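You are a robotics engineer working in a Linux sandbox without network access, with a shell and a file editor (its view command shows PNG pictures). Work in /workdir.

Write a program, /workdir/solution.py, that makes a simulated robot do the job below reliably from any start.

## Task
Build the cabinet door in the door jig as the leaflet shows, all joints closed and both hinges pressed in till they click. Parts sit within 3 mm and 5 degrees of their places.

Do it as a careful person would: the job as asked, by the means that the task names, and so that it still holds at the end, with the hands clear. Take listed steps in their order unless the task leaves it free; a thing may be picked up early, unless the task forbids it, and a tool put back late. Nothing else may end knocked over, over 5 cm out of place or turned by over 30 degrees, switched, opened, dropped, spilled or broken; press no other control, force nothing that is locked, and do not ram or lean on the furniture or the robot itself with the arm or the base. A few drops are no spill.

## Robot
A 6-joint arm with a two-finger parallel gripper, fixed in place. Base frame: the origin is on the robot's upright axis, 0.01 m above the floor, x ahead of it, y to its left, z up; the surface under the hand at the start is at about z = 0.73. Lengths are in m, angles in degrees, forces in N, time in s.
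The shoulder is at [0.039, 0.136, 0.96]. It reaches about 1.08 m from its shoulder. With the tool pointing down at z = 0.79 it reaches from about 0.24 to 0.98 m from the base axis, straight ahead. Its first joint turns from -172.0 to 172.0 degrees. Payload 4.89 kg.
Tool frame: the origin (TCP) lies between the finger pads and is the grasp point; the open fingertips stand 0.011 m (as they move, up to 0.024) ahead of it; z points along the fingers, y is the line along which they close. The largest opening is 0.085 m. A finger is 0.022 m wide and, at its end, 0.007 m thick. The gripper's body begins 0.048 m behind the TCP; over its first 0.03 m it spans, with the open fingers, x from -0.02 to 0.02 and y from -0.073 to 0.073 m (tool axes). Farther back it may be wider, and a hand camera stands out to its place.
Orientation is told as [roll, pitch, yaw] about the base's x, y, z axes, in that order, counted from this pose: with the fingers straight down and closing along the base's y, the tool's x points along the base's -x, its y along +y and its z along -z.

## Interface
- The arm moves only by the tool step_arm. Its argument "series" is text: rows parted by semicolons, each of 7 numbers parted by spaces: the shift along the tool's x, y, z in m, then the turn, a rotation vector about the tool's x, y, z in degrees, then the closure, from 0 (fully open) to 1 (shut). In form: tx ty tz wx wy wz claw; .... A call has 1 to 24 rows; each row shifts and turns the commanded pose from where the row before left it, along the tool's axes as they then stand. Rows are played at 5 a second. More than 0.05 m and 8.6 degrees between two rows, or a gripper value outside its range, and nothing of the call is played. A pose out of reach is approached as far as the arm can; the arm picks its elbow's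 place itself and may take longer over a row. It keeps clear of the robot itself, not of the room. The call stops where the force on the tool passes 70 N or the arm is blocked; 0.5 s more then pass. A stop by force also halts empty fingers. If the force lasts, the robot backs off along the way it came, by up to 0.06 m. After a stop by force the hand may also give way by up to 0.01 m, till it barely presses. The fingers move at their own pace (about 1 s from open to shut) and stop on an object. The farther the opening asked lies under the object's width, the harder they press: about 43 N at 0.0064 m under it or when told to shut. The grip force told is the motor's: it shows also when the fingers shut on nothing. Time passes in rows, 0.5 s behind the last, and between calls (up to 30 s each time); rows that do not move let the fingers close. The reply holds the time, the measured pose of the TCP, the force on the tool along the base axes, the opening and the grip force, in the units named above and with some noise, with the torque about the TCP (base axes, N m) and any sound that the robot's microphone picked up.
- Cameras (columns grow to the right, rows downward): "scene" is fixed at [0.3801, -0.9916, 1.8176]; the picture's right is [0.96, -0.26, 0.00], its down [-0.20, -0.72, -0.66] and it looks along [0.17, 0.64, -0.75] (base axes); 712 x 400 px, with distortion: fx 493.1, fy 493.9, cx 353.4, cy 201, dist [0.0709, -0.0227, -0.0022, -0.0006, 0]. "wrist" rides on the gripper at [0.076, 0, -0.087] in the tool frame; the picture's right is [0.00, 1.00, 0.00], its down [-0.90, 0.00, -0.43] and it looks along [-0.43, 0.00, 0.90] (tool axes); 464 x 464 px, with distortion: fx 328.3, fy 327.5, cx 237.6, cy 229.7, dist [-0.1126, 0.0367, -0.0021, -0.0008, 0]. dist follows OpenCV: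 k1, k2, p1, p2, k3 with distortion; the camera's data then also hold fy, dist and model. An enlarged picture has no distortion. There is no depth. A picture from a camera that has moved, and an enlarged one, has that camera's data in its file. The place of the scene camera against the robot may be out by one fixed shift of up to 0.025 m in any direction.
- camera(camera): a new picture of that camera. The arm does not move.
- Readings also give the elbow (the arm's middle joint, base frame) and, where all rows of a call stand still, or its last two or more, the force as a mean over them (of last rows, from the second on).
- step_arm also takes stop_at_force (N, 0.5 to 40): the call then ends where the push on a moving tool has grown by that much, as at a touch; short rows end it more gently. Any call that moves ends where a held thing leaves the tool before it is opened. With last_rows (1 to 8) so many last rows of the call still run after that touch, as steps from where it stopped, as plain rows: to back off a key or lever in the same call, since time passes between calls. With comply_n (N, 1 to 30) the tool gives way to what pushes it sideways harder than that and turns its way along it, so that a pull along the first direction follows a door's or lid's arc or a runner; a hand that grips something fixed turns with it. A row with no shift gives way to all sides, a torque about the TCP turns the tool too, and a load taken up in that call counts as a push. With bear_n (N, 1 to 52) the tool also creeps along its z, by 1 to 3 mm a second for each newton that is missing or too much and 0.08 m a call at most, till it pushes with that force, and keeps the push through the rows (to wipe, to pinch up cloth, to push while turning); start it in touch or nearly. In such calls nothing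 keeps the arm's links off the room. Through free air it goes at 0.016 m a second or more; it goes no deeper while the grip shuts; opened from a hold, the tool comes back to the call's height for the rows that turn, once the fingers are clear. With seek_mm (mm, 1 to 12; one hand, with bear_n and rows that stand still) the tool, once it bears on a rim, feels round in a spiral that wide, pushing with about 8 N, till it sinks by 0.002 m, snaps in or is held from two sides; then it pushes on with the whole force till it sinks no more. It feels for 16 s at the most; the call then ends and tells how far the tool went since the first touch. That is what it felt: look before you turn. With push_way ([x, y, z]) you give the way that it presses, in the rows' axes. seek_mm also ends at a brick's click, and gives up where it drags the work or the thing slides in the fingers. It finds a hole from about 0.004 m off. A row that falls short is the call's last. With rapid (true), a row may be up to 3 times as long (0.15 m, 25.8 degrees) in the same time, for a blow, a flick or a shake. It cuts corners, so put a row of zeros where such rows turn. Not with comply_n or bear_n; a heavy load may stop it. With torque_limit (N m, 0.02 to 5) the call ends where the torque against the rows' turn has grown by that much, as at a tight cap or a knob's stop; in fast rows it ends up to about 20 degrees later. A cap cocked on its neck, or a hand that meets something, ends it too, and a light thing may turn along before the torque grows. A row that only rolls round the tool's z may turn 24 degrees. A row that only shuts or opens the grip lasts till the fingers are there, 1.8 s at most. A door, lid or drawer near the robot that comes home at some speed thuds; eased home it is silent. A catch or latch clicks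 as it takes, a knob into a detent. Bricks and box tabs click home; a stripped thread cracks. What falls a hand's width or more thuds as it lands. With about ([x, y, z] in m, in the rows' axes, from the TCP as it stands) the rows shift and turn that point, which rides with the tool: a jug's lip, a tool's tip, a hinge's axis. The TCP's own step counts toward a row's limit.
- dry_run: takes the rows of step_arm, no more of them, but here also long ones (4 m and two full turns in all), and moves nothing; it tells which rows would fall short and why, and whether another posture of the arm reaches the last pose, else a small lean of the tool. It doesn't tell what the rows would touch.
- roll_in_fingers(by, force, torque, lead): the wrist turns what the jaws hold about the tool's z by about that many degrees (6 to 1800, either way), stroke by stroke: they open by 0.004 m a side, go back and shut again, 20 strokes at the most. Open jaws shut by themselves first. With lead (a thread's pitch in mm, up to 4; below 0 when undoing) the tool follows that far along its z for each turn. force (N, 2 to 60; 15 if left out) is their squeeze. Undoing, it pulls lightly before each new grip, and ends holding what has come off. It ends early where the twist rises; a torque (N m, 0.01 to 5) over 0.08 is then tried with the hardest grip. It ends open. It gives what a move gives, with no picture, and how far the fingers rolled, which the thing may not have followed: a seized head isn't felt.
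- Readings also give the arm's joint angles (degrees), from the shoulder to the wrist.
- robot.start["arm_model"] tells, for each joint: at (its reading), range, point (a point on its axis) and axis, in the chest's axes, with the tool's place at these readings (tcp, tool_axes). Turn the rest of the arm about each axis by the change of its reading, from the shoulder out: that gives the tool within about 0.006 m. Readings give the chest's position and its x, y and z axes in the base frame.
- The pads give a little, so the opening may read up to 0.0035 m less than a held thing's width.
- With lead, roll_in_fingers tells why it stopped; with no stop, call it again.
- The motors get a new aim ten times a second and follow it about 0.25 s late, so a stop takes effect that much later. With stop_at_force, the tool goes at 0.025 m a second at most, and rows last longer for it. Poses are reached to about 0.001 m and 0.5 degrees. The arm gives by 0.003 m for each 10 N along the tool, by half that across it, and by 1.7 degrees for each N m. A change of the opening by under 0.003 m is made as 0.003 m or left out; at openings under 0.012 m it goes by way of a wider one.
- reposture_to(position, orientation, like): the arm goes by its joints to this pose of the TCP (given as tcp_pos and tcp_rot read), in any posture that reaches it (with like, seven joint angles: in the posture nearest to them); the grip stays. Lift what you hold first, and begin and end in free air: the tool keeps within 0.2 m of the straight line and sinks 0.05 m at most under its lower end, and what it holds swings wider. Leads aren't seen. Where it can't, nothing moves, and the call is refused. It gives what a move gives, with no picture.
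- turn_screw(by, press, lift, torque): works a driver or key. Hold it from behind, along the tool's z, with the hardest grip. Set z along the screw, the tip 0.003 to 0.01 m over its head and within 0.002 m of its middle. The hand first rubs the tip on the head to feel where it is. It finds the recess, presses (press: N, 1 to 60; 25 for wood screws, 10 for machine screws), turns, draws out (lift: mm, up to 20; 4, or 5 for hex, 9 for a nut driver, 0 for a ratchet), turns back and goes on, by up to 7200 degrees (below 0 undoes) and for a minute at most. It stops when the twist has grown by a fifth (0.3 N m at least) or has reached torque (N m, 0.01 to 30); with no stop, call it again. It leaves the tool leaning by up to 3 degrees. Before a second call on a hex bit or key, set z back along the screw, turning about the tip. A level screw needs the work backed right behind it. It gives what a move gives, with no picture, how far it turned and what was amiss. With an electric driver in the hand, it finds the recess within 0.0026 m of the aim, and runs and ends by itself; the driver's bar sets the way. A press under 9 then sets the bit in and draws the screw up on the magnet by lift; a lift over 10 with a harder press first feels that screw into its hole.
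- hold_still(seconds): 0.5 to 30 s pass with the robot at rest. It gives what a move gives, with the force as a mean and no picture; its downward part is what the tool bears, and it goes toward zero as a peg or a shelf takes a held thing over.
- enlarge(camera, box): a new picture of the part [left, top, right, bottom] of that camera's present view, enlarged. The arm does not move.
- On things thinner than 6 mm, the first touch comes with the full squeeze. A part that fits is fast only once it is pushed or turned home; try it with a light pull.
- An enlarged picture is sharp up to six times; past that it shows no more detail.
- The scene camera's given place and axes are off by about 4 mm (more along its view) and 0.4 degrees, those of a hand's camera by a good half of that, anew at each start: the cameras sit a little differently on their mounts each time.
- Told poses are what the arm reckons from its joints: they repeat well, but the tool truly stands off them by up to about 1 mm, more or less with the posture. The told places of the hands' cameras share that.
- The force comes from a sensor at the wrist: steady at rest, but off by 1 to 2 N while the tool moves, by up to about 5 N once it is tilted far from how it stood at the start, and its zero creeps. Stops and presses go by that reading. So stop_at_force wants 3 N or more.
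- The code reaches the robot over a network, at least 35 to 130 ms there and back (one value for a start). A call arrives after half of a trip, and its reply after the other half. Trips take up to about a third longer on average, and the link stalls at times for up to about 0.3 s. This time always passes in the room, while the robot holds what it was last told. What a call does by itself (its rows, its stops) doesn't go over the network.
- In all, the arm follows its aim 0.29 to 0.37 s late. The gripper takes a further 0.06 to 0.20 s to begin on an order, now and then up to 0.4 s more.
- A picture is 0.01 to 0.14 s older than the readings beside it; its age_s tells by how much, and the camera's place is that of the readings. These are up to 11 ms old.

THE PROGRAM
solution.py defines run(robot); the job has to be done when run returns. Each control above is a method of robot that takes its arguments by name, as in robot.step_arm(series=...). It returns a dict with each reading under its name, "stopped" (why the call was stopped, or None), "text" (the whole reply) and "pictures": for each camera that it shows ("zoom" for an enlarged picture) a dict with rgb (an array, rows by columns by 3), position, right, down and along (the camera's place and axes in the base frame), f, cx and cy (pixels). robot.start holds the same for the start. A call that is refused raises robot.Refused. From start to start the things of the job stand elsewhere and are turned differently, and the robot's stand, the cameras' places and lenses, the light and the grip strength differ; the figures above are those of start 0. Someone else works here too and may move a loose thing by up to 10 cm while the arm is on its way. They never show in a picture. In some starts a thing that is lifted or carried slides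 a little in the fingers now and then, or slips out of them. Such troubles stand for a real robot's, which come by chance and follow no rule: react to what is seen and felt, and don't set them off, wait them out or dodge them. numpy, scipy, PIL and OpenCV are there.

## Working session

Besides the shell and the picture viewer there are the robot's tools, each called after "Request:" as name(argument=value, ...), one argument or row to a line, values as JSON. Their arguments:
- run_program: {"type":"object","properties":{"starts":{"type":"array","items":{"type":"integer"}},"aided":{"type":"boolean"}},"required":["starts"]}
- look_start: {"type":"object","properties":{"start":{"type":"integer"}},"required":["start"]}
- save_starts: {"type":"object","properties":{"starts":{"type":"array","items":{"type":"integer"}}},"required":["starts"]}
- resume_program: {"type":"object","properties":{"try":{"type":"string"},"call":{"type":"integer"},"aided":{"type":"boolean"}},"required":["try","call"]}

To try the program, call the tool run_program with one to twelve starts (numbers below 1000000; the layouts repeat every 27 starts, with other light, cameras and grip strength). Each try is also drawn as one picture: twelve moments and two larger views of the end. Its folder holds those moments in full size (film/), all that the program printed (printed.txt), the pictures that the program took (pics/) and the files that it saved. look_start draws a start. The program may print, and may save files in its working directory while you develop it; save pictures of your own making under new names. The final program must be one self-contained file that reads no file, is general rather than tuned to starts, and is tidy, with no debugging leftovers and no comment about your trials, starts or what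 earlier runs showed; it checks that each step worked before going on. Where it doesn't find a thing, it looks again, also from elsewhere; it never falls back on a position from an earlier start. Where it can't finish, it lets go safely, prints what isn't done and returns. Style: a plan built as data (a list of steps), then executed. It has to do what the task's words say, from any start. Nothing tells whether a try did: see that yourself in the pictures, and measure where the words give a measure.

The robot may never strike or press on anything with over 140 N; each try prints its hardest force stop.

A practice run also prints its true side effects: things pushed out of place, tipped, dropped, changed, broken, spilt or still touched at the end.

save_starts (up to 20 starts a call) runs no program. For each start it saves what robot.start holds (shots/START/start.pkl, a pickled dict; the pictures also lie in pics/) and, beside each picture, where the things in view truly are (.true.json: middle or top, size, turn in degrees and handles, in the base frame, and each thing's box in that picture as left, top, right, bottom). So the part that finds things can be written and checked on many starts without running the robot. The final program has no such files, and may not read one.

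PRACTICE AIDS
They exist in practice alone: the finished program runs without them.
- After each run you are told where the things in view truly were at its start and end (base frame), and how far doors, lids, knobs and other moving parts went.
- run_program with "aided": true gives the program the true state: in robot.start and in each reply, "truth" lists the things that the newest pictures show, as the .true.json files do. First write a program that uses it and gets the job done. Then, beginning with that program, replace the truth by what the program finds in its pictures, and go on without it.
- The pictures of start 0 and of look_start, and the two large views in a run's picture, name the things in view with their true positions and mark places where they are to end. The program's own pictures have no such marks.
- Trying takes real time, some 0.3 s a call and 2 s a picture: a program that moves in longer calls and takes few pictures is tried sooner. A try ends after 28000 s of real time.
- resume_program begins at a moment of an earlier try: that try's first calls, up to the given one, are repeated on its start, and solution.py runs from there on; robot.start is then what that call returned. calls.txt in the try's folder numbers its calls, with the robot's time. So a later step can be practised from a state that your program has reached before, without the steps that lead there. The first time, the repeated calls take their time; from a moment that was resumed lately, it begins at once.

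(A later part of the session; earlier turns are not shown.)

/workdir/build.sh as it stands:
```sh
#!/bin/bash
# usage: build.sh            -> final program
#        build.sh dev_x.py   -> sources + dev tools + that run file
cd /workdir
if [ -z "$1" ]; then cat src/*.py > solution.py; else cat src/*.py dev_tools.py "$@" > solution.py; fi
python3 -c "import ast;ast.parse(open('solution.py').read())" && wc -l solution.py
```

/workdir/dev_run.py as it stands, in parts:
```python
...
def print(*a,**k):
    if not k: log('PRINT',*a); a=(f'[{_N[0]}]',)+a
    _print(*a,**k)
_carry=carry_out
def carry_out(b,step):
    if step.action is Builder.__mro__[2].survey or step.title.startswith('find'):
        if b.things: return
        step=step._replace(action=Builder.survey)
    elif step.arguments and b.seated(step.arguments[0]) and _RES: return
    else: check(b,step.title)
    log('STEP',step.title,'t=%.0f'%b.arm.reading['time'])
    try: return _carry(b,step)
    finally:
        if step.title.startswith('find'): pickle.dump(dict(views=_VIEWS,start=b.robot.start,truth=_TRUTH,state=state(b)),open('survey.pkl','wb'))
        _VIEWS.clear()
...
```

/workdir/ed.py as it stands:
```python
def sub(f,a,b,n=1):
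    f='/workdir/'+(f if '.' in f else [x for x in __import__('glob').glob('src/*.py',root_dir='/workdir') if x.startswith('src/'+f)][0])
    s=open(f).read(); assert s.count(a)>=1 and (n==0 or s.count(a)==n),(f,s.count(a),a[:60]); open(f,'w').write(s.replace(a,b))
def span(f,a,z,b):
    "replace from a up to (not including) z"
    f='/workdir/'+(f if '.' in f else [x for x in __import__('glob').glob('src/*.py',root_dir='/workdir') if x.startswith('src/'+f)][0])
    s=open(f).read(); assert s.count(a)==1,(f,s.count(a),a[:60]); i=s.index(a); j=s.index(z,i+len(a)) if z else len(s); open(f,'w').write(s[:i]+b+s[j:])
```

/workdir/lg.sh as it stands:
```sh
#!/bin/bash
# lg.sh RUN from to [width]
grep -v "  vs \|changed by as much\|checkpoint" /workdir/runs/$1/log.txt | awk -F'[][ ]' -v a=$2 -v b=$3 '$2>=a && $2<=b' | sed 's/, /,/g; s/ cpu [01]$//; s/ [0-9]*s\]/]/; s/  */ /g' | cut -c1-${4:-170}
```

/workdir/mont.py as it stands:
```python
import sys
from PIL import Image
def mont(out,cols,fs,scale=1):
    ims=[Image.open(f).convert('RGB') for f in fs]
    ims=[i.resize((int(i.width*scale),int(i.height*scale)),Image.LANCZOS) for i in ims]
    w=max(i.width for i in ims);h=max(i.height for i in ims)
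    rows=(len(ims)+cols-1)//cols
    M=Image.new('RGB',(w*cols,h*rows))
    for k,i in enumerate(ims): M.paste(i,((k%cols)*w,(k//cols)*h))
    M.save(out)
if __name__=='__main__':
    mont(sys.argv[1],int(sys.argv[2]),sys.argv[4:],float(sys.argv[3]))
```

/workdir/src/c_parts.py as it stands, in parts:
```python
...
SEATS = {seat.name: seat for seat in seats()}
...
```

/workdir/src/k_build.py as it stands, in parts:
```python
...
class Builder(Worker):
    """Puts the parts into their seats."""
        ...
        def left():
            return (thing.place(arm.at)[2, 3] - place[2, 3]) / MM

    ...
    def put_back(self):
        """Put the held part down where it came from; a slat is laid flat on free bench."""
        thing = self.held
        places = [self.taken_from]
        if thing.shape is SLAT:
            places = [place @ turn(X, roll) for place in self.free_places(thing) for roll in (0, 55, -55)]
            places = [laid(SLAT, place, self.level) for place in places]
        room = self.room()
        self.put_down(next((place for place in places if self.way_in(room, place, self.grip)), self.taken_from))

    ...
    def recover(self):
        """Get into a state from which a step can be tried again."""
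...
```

```bash
cd /workdir && cat > src/l_plan.py <<'EOF'
# ---------------------------------------------------------------- the plan

Step = namedtuple("Step", "title action arguments")
TRIES = 10
PLAN = [
    Step("find the jig and the parts", Builder.survey, ()),
    *[Step(f"fit the {name}", Builder.install, (name,)) for name in list(SEATS)[1:]],
    Step("check the door", Builder.check_door, ()),
    Step("take the hand away", Builder.stand_clear, ()),
]
RETREAT = [Step("put down what is held", Builder.put_back, ()), PLAN[-1]]


def carry_out(builder, step, tries):
    """True once the step has worked."""
    for attempt in range(tries):
        try:
            if attempt:
                builder.recover()
            step.action(builder, *step.arguments)
            return True
        except (Setback, GiveUp, builder.robot.Refused) as why:
            print(f"{step.title}: {why}")
            if isinstance(why, GiveUp):
                break
    return False


def run(robot):
    builder = Builder(robot)
    for index, step in enumerate(PLAN):
        if not carry_out(builder, step, TRIES):
            for last_step in RETREAT:
                carry_out(builder, last_step, 1)
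            print("Not done: " + "; ".join(left.title for left in PLAN[index:]))
            return
    print("The door is built.")
EOF
cat > /tmp/e.py <<'EOF'
from ed import *
sub('k','''        thing = self.held
        places = [self.taken_from]
''','''        thing, places = self.held, [self.taken_from]
        if thing is None:
            return
''')
s=open('dev_run.py').read()
s=s.replace("def carry_out(b,step):","def carry_out(b,step,tries):").replace("if b.things: return\n","if b.things: return True\n").replace("and _RES: return\n","and _RES: return True\n").replace("_carry(b,step)","_carry(b,step,tries)")
open('dev_run.py','w').write(s)
EOF
PYTHONPATH=. python3 /tmp/e.py; cat t/x.py; ./build.sh dev_run.py
```

```text
exec(open('/workdir/t/lib.py').read())
def mk(a):
    st=pickle.load(open(f't/state{a}.pkl','rb')); r=R(); r.start=dict(pickle.load(open('shots/0/start.pkl','rb')),arm_model=st['model']); b=Builder(r); restore(b,st); return b
for a in range(12):
    b=mk(a); t,=b.all(PLAIN_STILE); t.pose=laid(PLAIN_STILE,t.pose@turn(X,90),b.level)
    b.things=[x for x in b.things if x.shape not in (END_RAIL,CENTER_RAIL)]
    o=[(h:=b.best_part(s)[1]) and round(h.cost,1) for s in DETOURS[PLAIN_STILE]]
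    b=mk(a)
    for name,seat in list(SEATS.items())[1:5]:
        t=b.loose(seat.shape)[0]; t.seat=seat; t.pose=b.jig.pose@seat.pose
    t,=b.all(HINGE_STILE); t.pose=t.pose@turn(X,180)
    o.append([(h:=b.best_part(s)[1]) and round(h.cost,1) for s in [SEATS['hinge stile']]+DETOURS[HINGE_STILE]])
    t.pose=b.jig.pose@DETOURS[HINGE_STILE][0].pose; o.append((h:=b.best_part(SEATS['hinge stile'])[1]) and round(h.cost,1)); b.things.remove(t)
    s=Thing(SLAT,shift(.6,-.1,b.level)@turn(Z,80)@resting_poses(SLAT)[1]); b.things=[x for x in b.things if x.shape is not SLAT]+[s]
    o.append([(h:=b.best_part(SEATS[n])[1]) and round(h.cost,1) for n in ('left slat 1','right slat 1')])
    print(a,str(o).replace('np.float64',''))
print([len(fallen_poses(s)) for s in PARTS],[len(lying_poses(s)) for s in PARTS])
2204 solution.py
```

Request:
run_program(
  starts=[1,2,3,7],
  aided=true,
)

```text
start 1: the program ran to its end; ended at 1196 s after 772 calls; force stops 0; side effects: none; picture: runs/025_start1/film.png
truly, at the start (base frame, m): plain stile middle [0.644, -0.046, 0.755], turned -84.0 degrees; end rail middle [0.513, 0.39, 0.74], turned 9.0 degrees; end rail middle [0.832, -0.045, 0.748], turned 133.0 degrees; center rail middle [0.684, -0.032, 0.74], turned -175.0 degrees; door slat middle [0.595, -0.364, 0.76], turned -90.0 degrees; door slat middle [0.631, -0.365, 0.76], turned -90.0 degrees; door slat middle [0.667, -0.366, 0.76], turned -90.0 degrees; door slat middle [0.703, -0.364, 0.76], turned -90.0 degrees; door slat middle [0.739, -0.367, 0.76], turned -90.0 degrees; door slat middle [0.775, -0.363, 0.76], turned -90.0 degrees; door slat middle [0.811, -0.366, 0.76], turned -90.0 degrees; door slat middle [0.847, -0.368, 0.76], turned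 -90.0 degrees; hinge stile middle [0.531, -0.039, 0.74], turned -85.0 degrees; cup hinge middle [0.517, 0.285, 0.74], turned -105.0 degrees; cup hinge middle [0.811, 0.358, 0.74], turned 32.0 degrees; rail block middle [0.668, 0.23, 0.746], turned -90.0 degrees
truly, at the end (base frame, m): plain stile middle [0.756, -0.048, 0.767], turned 95.0 degrees; end rail middle [0.772, -0.217, 0.864], turned 95.0 degrees; end rail middle [0.74, 0.122, 0.864], turned -85.0 degrees; center rail middle [0.756, -0.047, 0.864], turned -85.0 degrees; door slat middle [0.764, -0.13, 0.922], turned -84.0 degrees; door slat middle [0.764, -0.13, 0.883], turned -84.0 degrees; door slat middle [0.764, -0.13, 0.844], turned -85.0 degrees; door slat middle [0.764, -0.13, 0.804], turned -85.0 degrees; door slat middle [0.748, 0.034, 0.922], turned -84.0 degrees; door slat middle [0.748, 0.035, 0.883], turned -84.0 degrees; door slat middle [0.748, 0.034, 0.844], turned -84.0 degrees; door slat middle [0.748, 0.034, 0.804], turned -84.0 degrees; hinge stile middle [0.755, -0.047, 0.961], turned -84.0 degrees; cup hinge middle [0.709, 0.054, 0.964], turned -84.0 degrees; cup hinge middle [0.73, -0.155, 0.964], turned -84.0 degrees
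[633] fit the left hinge: the cup hinge does not lie under the fingers
[641] fit the left hinge: the cup hinge is not where it was
[772] The door is built.

start 2: the program ran to its end; ended at 1493 s after 1225 calls; force stops 0; side effects: none; picture: runs/025_start2/film.png
truly, at the start (base frame, m): plain stile middle [0.671, -0.252, 0.758], turned -94.0 degrees; end rail middle [0.858, 0.201, 0.742], turned 96.0 degrees; end rail middle [0.853, -0.096, 0.749], turned 167.0 degrees; center rail middle [0.911, -0.219, 0.742], turned -32.0 degrees; door slat middle [0.57, -0.558, 0.762], turned -105.0 degrees; door slat middle [0.605, -0.569, 0.762], turned -105.0 degrees; door slat middle [0.639, -0.579, 0.762], turned -105.0 degrees; door slat middle [0.674, -0.587, 0.762], turned -105.0 degrees; door slat middle [0.708, -0.599, 0.762], turned -105.0 degrees; door slat middle [0.744, -0.604, 0.762], turned -105.0 degrees; door slat middle [0.778, -0.617, 0.762], turned -105.0 degrees; door slat middle [0.812, -0.628, 0.762], turned -105.0 degrees; hinge stile middle [0.568, -0.205, 0.742], turned -97.0 degrees; cup hinge middle [0.719, 0.245, 0.743], turned -66.0 degrees; cup hinge middle [0.939, 0.139, 0.743], turned 2.0 degrees; rail block middle [0.747, 0.051, 0.749], turned -95.0 degrees
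truly, at the end (base frame, m): plain stile middle [0.773, -0.251, 0.77], turned 85.0 degrees; end rail middle [0.786, -0.082, 0.867], turned -94.0 degrees; end rail middle [0.759, -0.421, 0.867], turned -94.0 degrees; center rail middle [0.773, -0.252, 0.867], turned -94.0 degrees; door slat middle [0.568, -0.558, 0.762], turned -105.0 degrees; door slat middle [0.604, -0.568, 0.762], turned -105.0 degrees; door slat middle [0.638, -0.579, 0.762], turned -105.0 degrees; door slat middle [0.697, 0.171, 0.736], turned 0.0 degrees; door slat middle [0.78, -0.169, 0.925], turned -95.0 degrees; door slat middle [0.779, -0.169, 0.885], turned -95.0 degrees; door slat middle [0.779, -0.169, 0.846], turned -95.0 degrees; door slat middle [0.779, -0.17, 0.806], turned -94.0 degrees; hinge stile middle [0.568, -0.205, 0.742], turned -97.0 degrees; cup hinge middle [0.719, 0.245, 0.743], turned -66.0 degrees; cup hinge middle [0.939, 0.139, 0.743], turned 2.0 degrees
[626] fit the right slat 1: the right slat 1 would not go in
[634] fit the right slat 1: the slat is not where it was
[802] fit the right slat 1: the slat slipped out of the fingers
[832] fit the right slat 1: the arm was stopped on its way (stopped in row 10: the held thing left the tool; the commanded pose is now the measured one)
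[833] fit the right slat 1: the slat slipped out of the fingers
[999] fit the right slat 1: the arm was stopped on its way (stopped in row 16: the held thing left the tool; the commanded pose is now the measured one)
[1000] fit the right slat 1: the slat slipped out of the fingers
[1031] fit the right slat 1: the slat slipped out of the fingers
[1037] fit the right slat 1: the slat is not in its seat
[1224] fit the right slat 1: the right slat 1 would not go in
[1225] Not done: fit the right slat 1; fit the right slat 2; fit the right slat 3; fit the right slat 4; fit the hinge stile; fit the left hinge; fit the right hinge; check the door; take the hand away

start 3: the program ran to its end; ended at 1132 s after 819 calls; force stops 0; side effects: none; picture: runs/025_start3/film.png
truly, at the start (base frame, m): plain stile middle [0.599, -0.103, 0.774], turned -87.0 degrees; end rail middle [0.719, -0.079, 0.771], turned 155.0 degrees; end rail middle [0.606, 0.428, 0.759], turned 74.0 degrees; center rail middle [0.837, 0.208, 0.759], turned 163.0 degrees; door slat middle [0.662, -0.424, 0.779], turned -95.0 degrees; door slat middle [0.698, -0.428, 0.779], turned -95.0 degrees; door slat middle [0.734, -0.432, 0.779], turned -95.0 degrees; door slat middle [0.77, -0.433, 0.779], turned -95.0 degrees; door slat middle [0.805, -0.439, 0.779], turned -95.0 degrees; door slat middle [0.842, -0.437, 0.779], turned -95.0 degrees; door slat middle [0.877, -0.444, 0.779], turned -95.0 degrees; door slat middle [0.913, -0.448, 0.779], turned -95.0 degrees; hinge stile middle [0.525, -0.02, 0.759], turned -84.0 degrees; cup hinge middle [0.479, 0.267, 0.759], turned 7.0 degrees; cup hinge middle [0.716, 0.313, 0.759], turned 16.0 degrees; rail block middle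 [0.66, 0.221, 0.765], turned -85.0 degrees
truly, at the end (base frame, m): plain stile middle [0.734, -0.073, 0.786], turned -85.0 degrees; end rail middle [0.749, -0.243, 0.883], turned 95.0 degrees; end rail middle [0.72, 0.097, 0.883], turned -85.0 degrees; center rail middle [0.734, -0.073, 0.883], turned -85.0 degrees; door slat middle [0.741, -0.156, 0.941], turned -85.0 degrees; door slat middle [0.742, -0.156, 0.902], turned -85.0 degrees; door slat middle [0.742, -0.155, 0.862], turned -85.0 degrees; door slat middle [0.741, -0.156, 0.823], turned -85.0 degrees; door slat middle [0.728, 0.009, 0.941], turned -85.0 degrees; door slat middle [0.728, 0.009, 0.902], turned -85.0 degrees; door slat middle [0.728, 0.009, 0.862], turned -85.0 degrees; door slat middle [0.727, 0.009, 0.823], turned -85.0 degrees; hinge stile middle [0.734, -0.073, 0.98], turned -85.0 degrees; cup hinge middle [0.69, 0.029, 0.983], turned -85.0 degrees; cup hinge middle [0.707, -0.18, 0.983], turned -85.0 degrees
[819] The door is built.

start 7: the program ran to its end; ended at 290 s after 157 calls; force stops 0; side effects: none; picture: runs/025_start7/film.png
truly, at the start (base frame, m): plain stile middle [0.771, -0.08, 0.77], turned -82.0 degrees; end rail middle [0.639, 0.235, 0.754], turned 11.0 degrees; end rail middle [0.921, 0.294, 0.754], turned -162.0 degrees; center rail middle [0.727, 0.367, 0.754], turned 88.0 degrees; door slat middle [0.719, -0.424, 0.775], turned -86.0 degrees; door slat middle [0.755, -0.423, 0.775], turned -86.0 degrees; door slat middle [0.791, -0.421, 0.775], turned -86.0 degrees; door slat middle [0.827, -0.416, 0.775], turned -86.0 degrees; door slat middle [0.863, -0.417, 0.775], turned -86.0 degrees; door slat middle [0.898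, -0.409, 0.775], turned -86.0 degrees; door slat middle [0.935, -0.41, 0.775], turned -86.0 degrees; door slat middle [0.971, -0.409, 0.775], turned -86.0 degrees; hinge stile middle [0.644, -0.082, 0.754], turned -89.0 degrees; cup hinge middle [0.681, 0.426, 0.755], turned 88.0 degrees; cup hinge middle [0.908, 0.116, 0.783], turned 54.0 degrees
truly, at the end (base frame, m): plain stile middle [0.771, -0.08, 0.77], turned -82.0 degrees; end rail middle [0.639, 0.235, 0.754], turned 11.0 degrees; end rail middle [0.921, 0.294, 0.754], turned -162.0 degrees; center rail middle [0.727, 0.367, 0.754], turned 88.0 degrees; door slat middle [0.791, -0.421, 0.775], turned -86.0 degrees; door slat middle [0.827, -0.416, 0.775], turned -86.0 degrees; door slat middle [0.863, -0.417, 0.775], turned -86.0 degrees; door slat middle [0.898, -0.409, 0.775], turned -86.0 degrees; door slat middle [0.935, -0.41, 0.775], turned -86.0 degrees; door slat middle [0.971, -0.409, 0.775], turned -86.0 degrees; hinge stile middle [0.644, -0.082, 0.754], turned -89.0 degrees; cup hinge middle [0.681, 0.426, 0.755], turned 88.0 degrees; cup hinge middle [0.908, 0.116, 0.783], turned 54.0 degrees
[66] fit the plain stile: the cup hinge does not lie under the fingers
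[76] fit the plain stile: the cup hinge does not lie under the fingers
[86] fit the plain stile: the cup hinge does not lie under the fingers
[96] fit the plain stile: the cup hinge does not lie under the fingers
[106] fit the plain stile: the cup hinge does not lie under the fingers
[116] fit the plain stile: the cup hinge does not lie under the fingers
[126] fit the plain stile: the cup hinge does not lie under the fingers
[136] fit the plain stile: the cup hinge does not lie under the fingers
[146] fit the plain stile: the cup hinge does not lie under the fingers
[156] fit the plain stile: the cup hinge does not lie under the fingers
[157] Not done: fit the plain stile; fit the center rail; fit the left rail; fit the right rail; fit the left slat 1; fit the left slat 2; fit the left slat 3; fit the left slat 4; fit the right slat 1; fit the right slat 2; fit the right slat 3; fit the right slat 4; fit the hinge stile; fit the left hinge; fit the right hinge; check the door; take the hand away
```

```bash
cd /workdir && mkdir -p bak/025 && cp src/* bak/025/ && ./lg.sh 025_start7 0 70 220; echo; ./lg.sh 025_start2 440 640 200
```

```text
[0] STEP find the jig and the parts t=0
[38] find_missing [] [('cup hinge',[-2.1,-0.3,-1.6])] cpu 27
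[57] survey None [-1.1,0.1,-4.4] [0.01,-0.18,-0.14] 0.7439 [853.9,-54.2,755.8] [-0.0,0.01,-86.21] side [11.4,1.9,-1.2] [-0.13,0.12,-0.11] cpu 41
[57] STEP fit the plain stile t=108
[57] next_move cup hinge seat=None cost 0.2 grip [0.0,-56.2,24.1] [-97.52,-97.52,-45.48] open 36 cpu 2
[63] refresh cup hinge [906.7,115.3,756.0] [-82.27,-41.14,42.77] [-1.4,-0.3,-1.4]
[63] next_move cup hinge seat=None cost 0.2 grip [0.0,-44.2,24.4] [-100.84,-100.84,-41.77] open 36
[66] PRINT fit the plain stile: the cup hinge does not lie under the fingers
[67] next_move cup hinge seat=None cost 0.2 grip [0.0,-44.2,24.4] [-100.84,-100.84,-41.77] open 36 cpu 2

[446] door [0.0,-0.0,-0.6] [-0.08,0.03,0.07] side [0.1 0.1 0. ] [[-0.3,-0.1,0.1],[-0.8,0.3,-0.1],[-0.3,-0.1,-0.0],[-0.7,0.2,0.0]]
[446] true door slat [-81.9,2.1,180.8] -95.0 0
[446] true door slat [-82.8,1.1,140.8] -95.0 0
[446] true door slat [-81.8,1.1,101.8] -95.0 0
[446] true door slat [-81.8,1.2,61.8] -94.0 0
[446] inspect left slat 4 None None
[446] STEP fit the right slat 1 t=685
[446] next_move slat seat=True cost 0.5 grip [0.0,0.0,28.0] [0.0,180.0,0.0] open 24
[452] refresh slat [672.7,-585.7,762.7] [-0.02,0.15,-105.31] [-0.3,0.3,0.7]
[452] next_move slat seat=True cost 0.5 grip [0.0,0.0,28.0] [0.0,180.0,0.0] open 24
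[459] take gap 6.1/6.0
[467] door [-0.2,0.3,0.2] [-0.11,0.04,0.02] side [0.1 0.1 0.2] [[-0.0,0.2,-0.1],[-0.9,0.3,0.3],[-0.0,-0.0,0.0],[-0.7,0.1,-0.0]]
[467] held slat [0.1,-0.3,-4.4] [-0.51,0.01,0.01] 0.80/0.66 err [-0.4,0.4,0.2] SLID [1.0,-0.0,5.0] [0.0,-4.0,0.0]
[474] door [0.1,0.1,-0.1] [-0.07,0.08,0.01] side [0.1 0. 0.2] [[0.0,0.1,-0.0],[-1.0,0.4,0.2],[-0.0,0.0,0.0],[-0.9,0.3,0.0]]
[474] held slat [0.5,0.1,-1.2] [0.21,-0.91,-0.01] 0.77/0.76 err [-0.7,0.1,-1.2] 
[482] door [-0.0,0.1,-0.2] [-0.1,0.04,-0.01] side [0.1 0.1 0.3] [[-0.0,0.1,-0.0],[-1.0,0.5,0.2],[-0.0,0.0,0.0],[-0.9,0.3,-0.0]]
[482] held slat [-0.2,-0.1,-4.2] [-0.34,0.49,-0.0] 0.86/0.77 err [-0.9,0.6,-0.7] SLID [0.0,-0.0,5.0] [0.0,0.0,0.0]
[489] door [-0.1,0.0,0.1] [0.04,0.12,0.0] side [0. 0. 0.] [[-0.0,0.2,-0.2],[-0.9,0.3,0.5],[-0.0,0.0,0.0],[-1.1,0.5,0.0]]
[489] held slat [0.1,-0.0,-0.3] [-0.06,-0.24,-0.01] 0.82/0.76 err [-0.9,0.4,-0.8] 
[489] line_up goal [-1.0,0.5,0.2] [0.04,0.12,-0.14] at [-1.1,0.3,179.3] [0.03,-0.03,0.1] cpu 4
[490] feed False [765.3,-332.6,995.3] [132.04,122.26,1.78] F [-1.1 0.7 -0.7] T [-0.08 -0.17 0.01]
[492] lower False [81.6,0.8,240.2] [0.03,-0.03,0.1] [-0.3,-0.8,-1.2] cpu 4
[498] door [-0.1,0.1,-0.0] [-0.01,0.08,-0.0] side [0.1 0. 0.2] [[-0.9,0.1,-0.1],[-1.0,0.4,0.4],[-0.0,0.0,0.0],[-1.0,0.3,-0.0]]
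[498] held slat [0.0,-0.0,0.3] [-0.13,-0.19,0.01] 0.83/0.78 err [-0.4,0.1,-1.3] 
[498] line_up goal [-1.0,0.5,0.0] [-0.01,0.08,0.01] at [-0.9,0.8,179.8] [-0.1,-0.21,0.1]
[499] feed False [765.7,-332.9,995.2] [132.04,122.26,1.78] F [-0.9 0.2 -0.2] T [-0.04 -0.12 0.01]
[501] lower False [81.9,1.1,240.0] [-0.1,-0.21,0.1] [-0.4,-0.8,-0.7]
[507] door [-0.1,0.1,0.2] [-0.02,0.09,-0.01] side [0.1 0. 0.2] [[-0.5,0.1,-0.1],[-1.0,0.4,0.4],[-0.0,0.0,0.0],[-1.0,0.3,-0.0]]
[507] held slat [-0.0,-0.1,0.2] [-0.17,-0.11,-0.02] 0.81/0.81 err [-0.2,-0.2,-0.6] 
[514] door [-0.0,0.2,-0.1] [-0.07,0.09,0.01] side [0.1 0.1 0.2] [[-0.9,0.1,-0.0],[-0.9,0.4,0.2],[-0.0,0.0,0.0],[-0.9,0.3,0.0]]
[514] held slat [0.1,0.2,-0.1] [0.52,-0.1,0.03] 0.83/0.74 err [-0.1,0.2,-1.1] 
[514] line_up goal [-1.0,-0.8,-0.2] [-0.07,0.09,0.19] at [-0.8,-1.0,180.0] [0.45,0.08,0.21]
[515] feed False [764.1,-333.4,995.1] [-131.85,-122.29,-2.56] F [-0.7 0.2 -0.9] T [-0.02 -0.1 0.01]
[517] lower False [82.0,-0.5,241.5] [0.45,0.08,0.21] [0.2,-1.3,-1.2]
[523] door [0.2,0.2,-0.2] [-0.07,0.05,-0.02] side [0.1 0.1 0.2] [[0.0,0.1,-0.0],[-1.0,0.4,0.1],[-0.0,0.0,0.0],[-0.9,0.2,-0.0]]
[523] held slat [0.4,-0.2,0.1] [-0.57,-1.83,-0.02] 0.82/0.71 err [0.1,0.4,-1.2] 
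[531] door [-0.0,0.1,-0.1] [-0.05,0.05,0.01] side [0. 0.1 0.1] [[0.2,0.1,-0.1],[-1.2,0.6,0.1],[-0.0,0.0,-0.0],[-0.9,0.3,-0.1]]
[531] held slat [0.0,-0.0,-0.1] [-0.11,-0.07,0.0] 0.87/0.73 err [-0.1,0.1,-1.1] 
[531] line_up goal [-1.0,2.1,-0.1] [-0.05,0.05,0.18] at [-1.0,2.0,180.0] [-0.12,-0.02,0.18]
[532] feed False [767.3,-333.9,995.1] [-131.0,-121.45,-4.71] F [-0.7 0.7 -0.4] T [-0.11 -0.1 0. ]
[534] lower False [81.8,2.9,240.3] [-0.12,-0.02,0.18] [-0.9,-0.4,-0.8]
[540] door [0.0,-0.0,-0.1] [0.01,0.04,-0.01] side [-0.1 0. 0. ] [[-0.1,0.2,-0.1],[-1.0,0.6,0.3],[-0.0,0.0,-0.0],[-0.7,0.4,-0.2]]
[540] held slat [0.1,-0.2,-0.1] [-0.45,-0.46,-0.0] 0.88/0.75 err [-0.5,0.6,-1.6] 
[547] door [-0.1,0.3,-0.0] [-0.06,0.01,0.03] side [-0.1 -0. 0.1] [[0.1,0.1,0.0],[-1.0,0.8,0.2],[-0.0,0.0,0.0],[-0.2,0.1,-0.0]]
[547] held slat [-0.3,0.3,1.0] [1.01,0.83,0.03] 0.86/0.73 err [-0.5,-0.1,0.1] 
[555] door [-0.1,-0.0,0.0] [0.01,0.04,-0.0] side [-0.2 -0. -0.1] [[-0.2,0.2,-0.1],[-0.7,0.4,0.4],[-0.0,0.0,0.0],[-0.3,0.3,-0.0]]
[555] held slat [0.2,-0.2,-0.9] [-0.49,-0.71,-0.04] 0.82/0.73 err [-0.2,-0.1,-1.3] 
[555] line_up goal [1.2,0.5,0.2] [0.01,0.04,-0.12] at [1.4,0.1,179.8] [-0.35,-0.37,0.28]
[556] feed False [765.9,-336.3,995.0] [-130.72,-121.43,-4.38] F [-0.5 0.6 0. ] T [-0.04 -0.1 -0.01]
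[558] lower False [84.1,0.7,239.5] [-0.35,-0.37,0.28] [-0.5,-0.6,-0.9]
[564] door [-0.3,0.1,-0.0] [-0.01,0.03,-0.01] side [-0.1 -0. -0. ] [[-0.2,0.2,-0.0],[-0.8,0.4,0.4],[-0.0,0.0,0.0],[-0.3,0.2,-0.1]]
[564] held slat [-0.1,-0.1,0.3] [-0.3,-0.16,-0.01] 0.86/0.78 err [-0.8,-0.2,-1.1] 
[573] door [-0.0,0.1,0.1] [-0.0,0.04,0.02] side [-0.1 -0. -0. ] [[0.7,0.2,-0.1],[-0.8,0.6,0.4],[-0.0,0.0,0.0],[-0.7,0.3,-0.1]]
[573] held slat [0.1,0.1,-0.1] [0.38,0.0,0.02] 0.86/0.77 err [-0.4,-0.2,-1.0] 
[573] line_up goal [-2.8,0.6,0.2] [-0.0,0.04,-0.01] at [-2.6,0.6,180.1] [0.53,-0.02,-0.16]
[574] feed False [765.3,-331.8,995.0] [-131.39,-121.14,-5.71] F [-0.4 0.1 -0.6] T [-0.07 -0.08 0.01]
[576] lower False [79.8,1.1,240.6] [0.53,-0.02,-0.16] [0.6,-1.0,-0.7]
[582] door [-0.1,0.0,-0.0] [-0.0,0.03,0.01] side [-0.1 0. -0. ] [[-0.1,0.2,-0.1],[-1.0,0.7,0.3],[-0.0,0.0,0.0],[-1.2,0.6,-0.0]]
[582] held slat [0.1,-0.1,-0.2] [-0.34,-0.35,-0.01] 0.87/0.74 err [-0.1,-0.2,-1.5] 
[590] door [-0.0,-0.2,-0.2] [0.04,0.12,0.01] side [ 0. 0. -0.3] [[-0.1,0.2,-0.2],[-0.9,0.4,0.2],[-0.0,0.0,-0.0],[-1.7,0.7,-0.0]]
[590] held slat [0.2,-0.1,-1.0] [-0.2,-0.8,-0.03] 0.86/0.65 err [-0.9,0.1,-2.5] 
[590] line_up goal [-1.2,-2.6,-0.3] [0.04,0.12,-0.03] at [-0.6,-2.7,179.6] [-0.11,-0.57,-0.2]
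[591] feed False [761.7,-333.9,995.6] [-131.03,-120.79,-6.27] F [-0.3 -0.5 -0.6] T [ 0.04 -0.05 0. ]
[593] lower False [82.2,-2.5,239.7] [-0.11,-0.57,-0.2] [-0.2,-0.6,-0.6]
[599] door [0.2,-0.2,0.1] [0.11,0.16,0.03] side [-0.1 -0.1 -0.5] [[-0.0,0.2,-0.2],[-0.9,0.4,0.3],[-0.0,0.0,0.0],[-1.2,0.8,0.0]]
[599] held slat [0.1,-0.0,-0.2] [0.01,-0.25,-0.0] 0.86/0.56 err [-0.7,-0.3,-2.4] 
[607] door [-0.2,0.1,0.1] [-0.08,-0.0,0.02] side [-0.1 0. 0.2] [[-0.1,0.1,0.0],[-0.8,0.6,0.2],[-0.0,0.0,0.0],[-0.2,0.2,-0.1]]
[607] held slat [-0.4,0.1,1.8] [0.5,1.4,0.04] 0.86/0.75 err [-0.2,0.8,-0.6] 
[615] door [-0.0,0.1,-0.3] [-0.01,0.01,-0.01] side [-0.1 -0. 0. ] [[0.0,0.2,0.0],[-1.0,0.8,0.1],[-0.0,0.0,-0.0],[-0.1,0.2,-0.1]]
[615] held slat [-0.0,0.1,0.1] [0.16,0.16,-0.01] 0.86/0.74 err [-0.7,-0.0,-1.0] 
[615] line_up goal [-0.8,3.6,-0.3] [-0.01,0.01,0.02] at [-0.9,3.5,180.1] [0.06,0.14,0.27]
[616] feed False [768.8,-334.4,994.8] [-130.58,-121.27,-5.16] F [-1. -0.3 0.4] T [ 0.01 -0.17 0. ]
[618] lower False [81.8,4.0,240.3] [0.06,0.14,0.27] [-0.8,-0.8,-2.2]
[622] held slat [-0.5,0.3,0.2] [0.81,-0.48,0.0] 0.67/0.58 err [-1.4,0.2,-0.1] 
[624] feed False [697.3,191.2,779.3] [-1.75,-168.15,52.92] F [-0.6 1.5 -0.3] T [-0.3 -0.21 0.09]
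[626] put_down [695.0,170.0,749.3] [-35.0,0.0,0.0]
[626] PRINT fit the right slat 1: the right slat 1 would not go in
[627] next_move slat seat=True cost 0.5 grip [0.0,0.0,28.0] [0.0,180.0,0.0] open 24
[634] PRINT fit the right slat 1: the slat is not where it was
```

```bash
cd /workdir && ls runs/025_start7 runs/025_start7/pics | head -70; sed -n 55,70p runs/025_start7/calls.txt | cut -c1-150
```

```text
runs/025_start7:
calls.txt
ck156.pkl
ck157.pkl
ck57.pkl
film
film.png
log.txt
pics
printed.txt
solution.py
survey.pkl

runs/025_start7/pics:
000_scene.json
000_scene.png
000_wrist.json
000_wrist.png
004_zoom.json
004_zoom.png
006_zoom.json
006_zoom.png
009_zoom.json
009_zoom.png
011_zoom.json
011_zoom.png
013_zoom.json
013_zoom.png
016_zoom.json
016_zoom.png
018_zoom.json
018_zoom.png
021_zoom.json
021_zoom.png
023_zoom.json
023_zoom.png
026_zoom.json
026_zoom.png
028_zoom.json
028_zoom.png
031_zoom.json
031_zoom.png
035_zoom.json
035_zoom.png
037_zoom.json
037_zoom.png
040_zoom.json
040_zoom.png
042_zoom.json
042_zoom.png
045_zoom.json
045_zoom.png
047_zoom.json
047_zoom.png
050_zoom.json
050_zoom.png
051_zoom.json
051_zoom.png
052_zoom.json
052_zoom.png
054_zoom.json
054_zoom.png
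055_zoom.json
055_zoom.png
056_zoom.json
056_zoom.png
060_zoom.json
060_zoom.png
061_zoom.json
061_zoom.png
55 109.5 s enlarge
56 109.5 s enlarge
57 109.6 s enlarge
58 115.8 s step_arm
59 115.8 s enlarge
60 115.9 s enlarge
61 118.7 s step_arm
62 118.7 s enlarge
63 118.8 s enlarge
64 126.0 s step_arm
65 127.1 s step_arm
66 127.2 s enlarge
67 128.5 s step_arm
68 132.7 s step_arm
69 134.6 s step_arm
70 134.6 s enlarge
```

```bash
cd /workdir && grep "^\[49[0-2] " runs/025_start2/log.txt | cut -c1-300; grep "^\[\(39\|4[0-4]\)[0-9] " runs/025_start2/log.txt | grep "feed\|lower\|!"| cut -c1-250; python3 mont.py t/a.png 3 1 runs/025_start7/pics/06[1-7]_zoom.png runs/025_start2/v0489.jpg
```

```text
[490 766s]    ! stopped in row 13: the force on the tool changed by as much as was asked; the commanded pose now lies on the row's line, as far along as the tool got [-1.1, 0.7, -0.7] 0.0061
[490 766s]   feed False [765.3, -332.6, 995.3] [132.04, 122.26, 1.78] F [-1.1  0.7 -0.7] T [-0.08 -0.17  0.01] cpu 0
[492 769s]   lower False [81.6, 0.8, 240.2] [0.03, -0.03, 0.1] [-0.3, -0.8, -1.2] cpu 4
[399 656s]   feed True [569.6, -558.0, 790.3] [-109.19, 143.07, 0.22] F [-2.9  1.1  0.1] T [-0.06 -0.16  0.01] cpu 0
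[438 703s]    ! stopped in row 24: the force on the tool changed by as much as was asked; the commanded pose now lies on the row's line, as far along as the tool got [-1.6, -0.1, 0.3] 0.0061
[438 703s]   feed False [779.0, -169.3, 952.9] [131.95, 121.97, 0.87] F [-1.6 -0.1  0.3] T [-0.06 -0.21  0.01] cpu 0
[439 704s]   lower True [-82.9, 1.0, 180.7] [0.0, 0.17, 0.01] [0.1, -1.5, 0.2] cpu 2
```

View /workdir/t/a.png

```text
read_image /workdir/t/a.png failed: ret.returncode=1, ret.stderr=b'convert: the picture is 4272x1592 pixels; each side may be at most 4096\n'
```

```bash
cd /workdir && python3 mont.py t/a.png 3 0.8 runs/025_start7/pics/06[0-7]_zoom.png; grep -v "door \|held\|true" runs/025_start2/log.txt | grep "feed\|lower\|STEP" | sed -n 1,45p | cut -c1-170
```

```text
[0 0s] STEP find the jig and the parts t=0
[56 159s] STEP fit the plain stile t=107
[74 197s]   feed False [710.6, 161.1, 759.1] [-35.08, -131.06, -14.98] F [2.5 2.2 1.8] T [-0.2   0.35  0.34] cpu 0
[106 244s]   feed False [769.3, -282.5, 806.0] [-130.41, -120.53, -4.64] F [-0.1  0.6 -0.9] T [ 0.03 -0.04 -0.02] cpu 0
[107 245s]   lower True [-0.8, 0.1, 25.6] [-0.16, 0.39, 0.33] [-0.3, -0.1, 0.1] cpu 1
[113 251s] STEP fit the center rail t=210
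[147 306s]   feed True [754.9, -249.5, 884.6] [164.41, -6.26, 68.95] F [-1.4 -1.6  7.7] T [0.17 0.1  0.28] cpu 0
[148 307s]   lower True [-1.2, -0.1, 122.3] [0.33, 0.32, 0.09] [1.8, -1.4, 7.5] cpu 2
[156 317s] STEP fit the left rail t=276
[199 380s]   feed False [768.8, -80.5, 880.7] [164.62, -6.61, 68.02] F [-0.8 -2.1  0.9] T [ 0.2  -0.08  0.27] cpu 0
[200 382s]   lower True [-170.7, -0.2, 121.8] [-0.03, 0.39, 0.15] [2.3, -0.8, 0.4] cpu 2
[208 391s] STEP fit the right rail t=346
[239 435s]   feed False [737.2, -418.5, 851.1] [3.33, 105.26, -2.5] F [ 1.5 -3.2  2.8] T [0.13 0.34 0.45] cpu 0
[240 436s]   lower True [168.9, 0.6, 121.8] [0.01, -0.07, -179.74] [2.7, 1.8, 3.1] cpu 2
[247 443s] STEP fit the left slat 1 t=400
[259 460s]   feed True [483.3, -533.3, 790.7] [109.33, -142.74, -0.15] F [ 1.5  0.1 -0.7] T [-0.07 -0.06 -0.03] cpu 0
[298 511s]   feed True [778.0, -169.4, 883.1] [131.74, 121.98, 1.3] F [-0.8 -0.1 -0.1] T [ 0.   -0.11 -0.01] cpu 0
[299 512s]   lower True [-82.6, 0.2, 104.5] [0.01, -0.17, 0.11] [0.2, -0.6, -0.0] cpu 2
[306 521s] STEP fit the left slat 2 t=485
[337 566s]   feed True [778.1, -169.7, 883.5] [131.79, 121.61, 1.4] F [-1.2  0.8  0.2] T [-0.09 -0.2   0.01] cpu 0
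[338 568s]   lower True [-82.6, 0.3, 111.4] [0.2, 0.24, -0.08] [-0.2, -1.3, -0.1] cpu 2
[345 576s] STEP fit the left slat 3 t=541
[378 625s]   feed False [778.9, -169.2, 913.4] [132.17, 121.75, 0.43] F [-0.5  1.1  0.4] T [-0.17 -0.06  0.  ] cpu 0
[379 627s]   lower True [-83.1, 1.0, 141.3] [0.2, 0.04, -0.18] [-0.2, -0.8, 0.5] cpu 2
[386 634s] STEP fit the left slat 4 t=602
[399 656s]   feed True [569.6, -558.0, 790.3] [-109.19, 143.07, 0.22] F [-2.9  1.1  0.1] T [-0.06 -0.16  0.01] cpu 0
[438 703s]   feed False [779.0, -169.3, 952.9] [131.95, 121.97, 0.87] F [-1.6 -0.1  0.3] T [-0.06 -0.21  0.01] cpu 0
[439 704s]   lower True [-82.9, 1.0, 180.7] [0.0, 0.17, 0.01] [0.1, -1.5, 0.2] cpu 2
[446 713s] STEP fit the right slat 1 t=685
[490 766s]   feed False [765.3, -332.6, 995.3] [132.04, 122.26, 1.78] F [-1.1  0.7 -0.7] T [-0.08 -0.17  0.01] cpu 0
[492 769s]   lower False [81.6, 0.8, 240.2] [0.03, -0.03, 0.1] [-0.3, -0.8, -1.2] cpu 4
[499 776s]   feed False [765.7, -332.9, 995.2] [132.04, 122.26, 1.78] F [-0.9  0.2 -0.2] T [-0.04 -0.12  0.01] cpu 0
[501 780s]   lower False [81.9, 1.1, 240.0] [-0.1, -0.21, 0.1] [-0.4, -0.8, -0.7] cpu 0
[515 792s]   feed False [764.1, -333.4, 995.1] [-131.85, -122.29, -2.56] F [-0.7  0.2 -0.9] T [-0.02 -0.1   0.01] cpu 0
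[517 795s]   lower False [82.0, -0.5, 241.5] [0.45, 0.08, 0.21] [0.2, -1.3, -1.2] cpu 1
[532 809s]   feed False [767.3, -333.9, 995.1] [-131.0, -121.45, -4.71] F [-0.7  0.7 -0.4] T [-0.11 -0.1   0.  ] cpu 0
[534 812s]   lower False [81.8, 2.9, 240.3] [-0.12, -0.02, 0.18] [-0.9, -0.4, -0.8] cpu 1
[556 832s]   feed False [765.9, -336.3, 995.0] [-130.72, -121.43, -4.38] F [-0.5  0.6  0. ] T [-0.04 -0.1  -0.01] cpu 0
[558 836s]   lower False [84.1, 0.7, 239.5] [-0.35, -0.37, 0.28] [-0.5, -0.6, -0.9] cpu 1
[574 853s]   feed False [765.3, -331.8, 995.0] [-131.39, -121.14, -5.71] F [-0.4  0.1 -0.6] T [-0.07 -0.08  0.01] cpu 0
[576 857s]   lower False [79.8, 1.1, 240.6] [0.53, -0.02, -0.16] [0.6, -1.0, -0.7] cpu 1
[591 871s]   feed False [761.7, -333.9, 995.6] [-131.03, -120.79, -6.27] F [-0.3 -0.5 -0.6] T [ 0.04 -0.05  0.  ] cpu 0
[593 875s]   lower False [82.2, -2.5, 239.7] [-0.11, -0.57, -0.2] [-0.2, -0.6, -0.6] cpu 1
[616 896s]   feed False [768.8, -334.4, 994.8] [-130.58, -121.27, -5.16] F [-1.  -0.3  0.4] T [ 0.01 -0.17  0.  ] cpu 0
[618 900s]   lower False [81.8, 4.0, 240.3] [0.06, 0.14, 0.27] [-0.8, -0.8, -2.2] cpu 1
```

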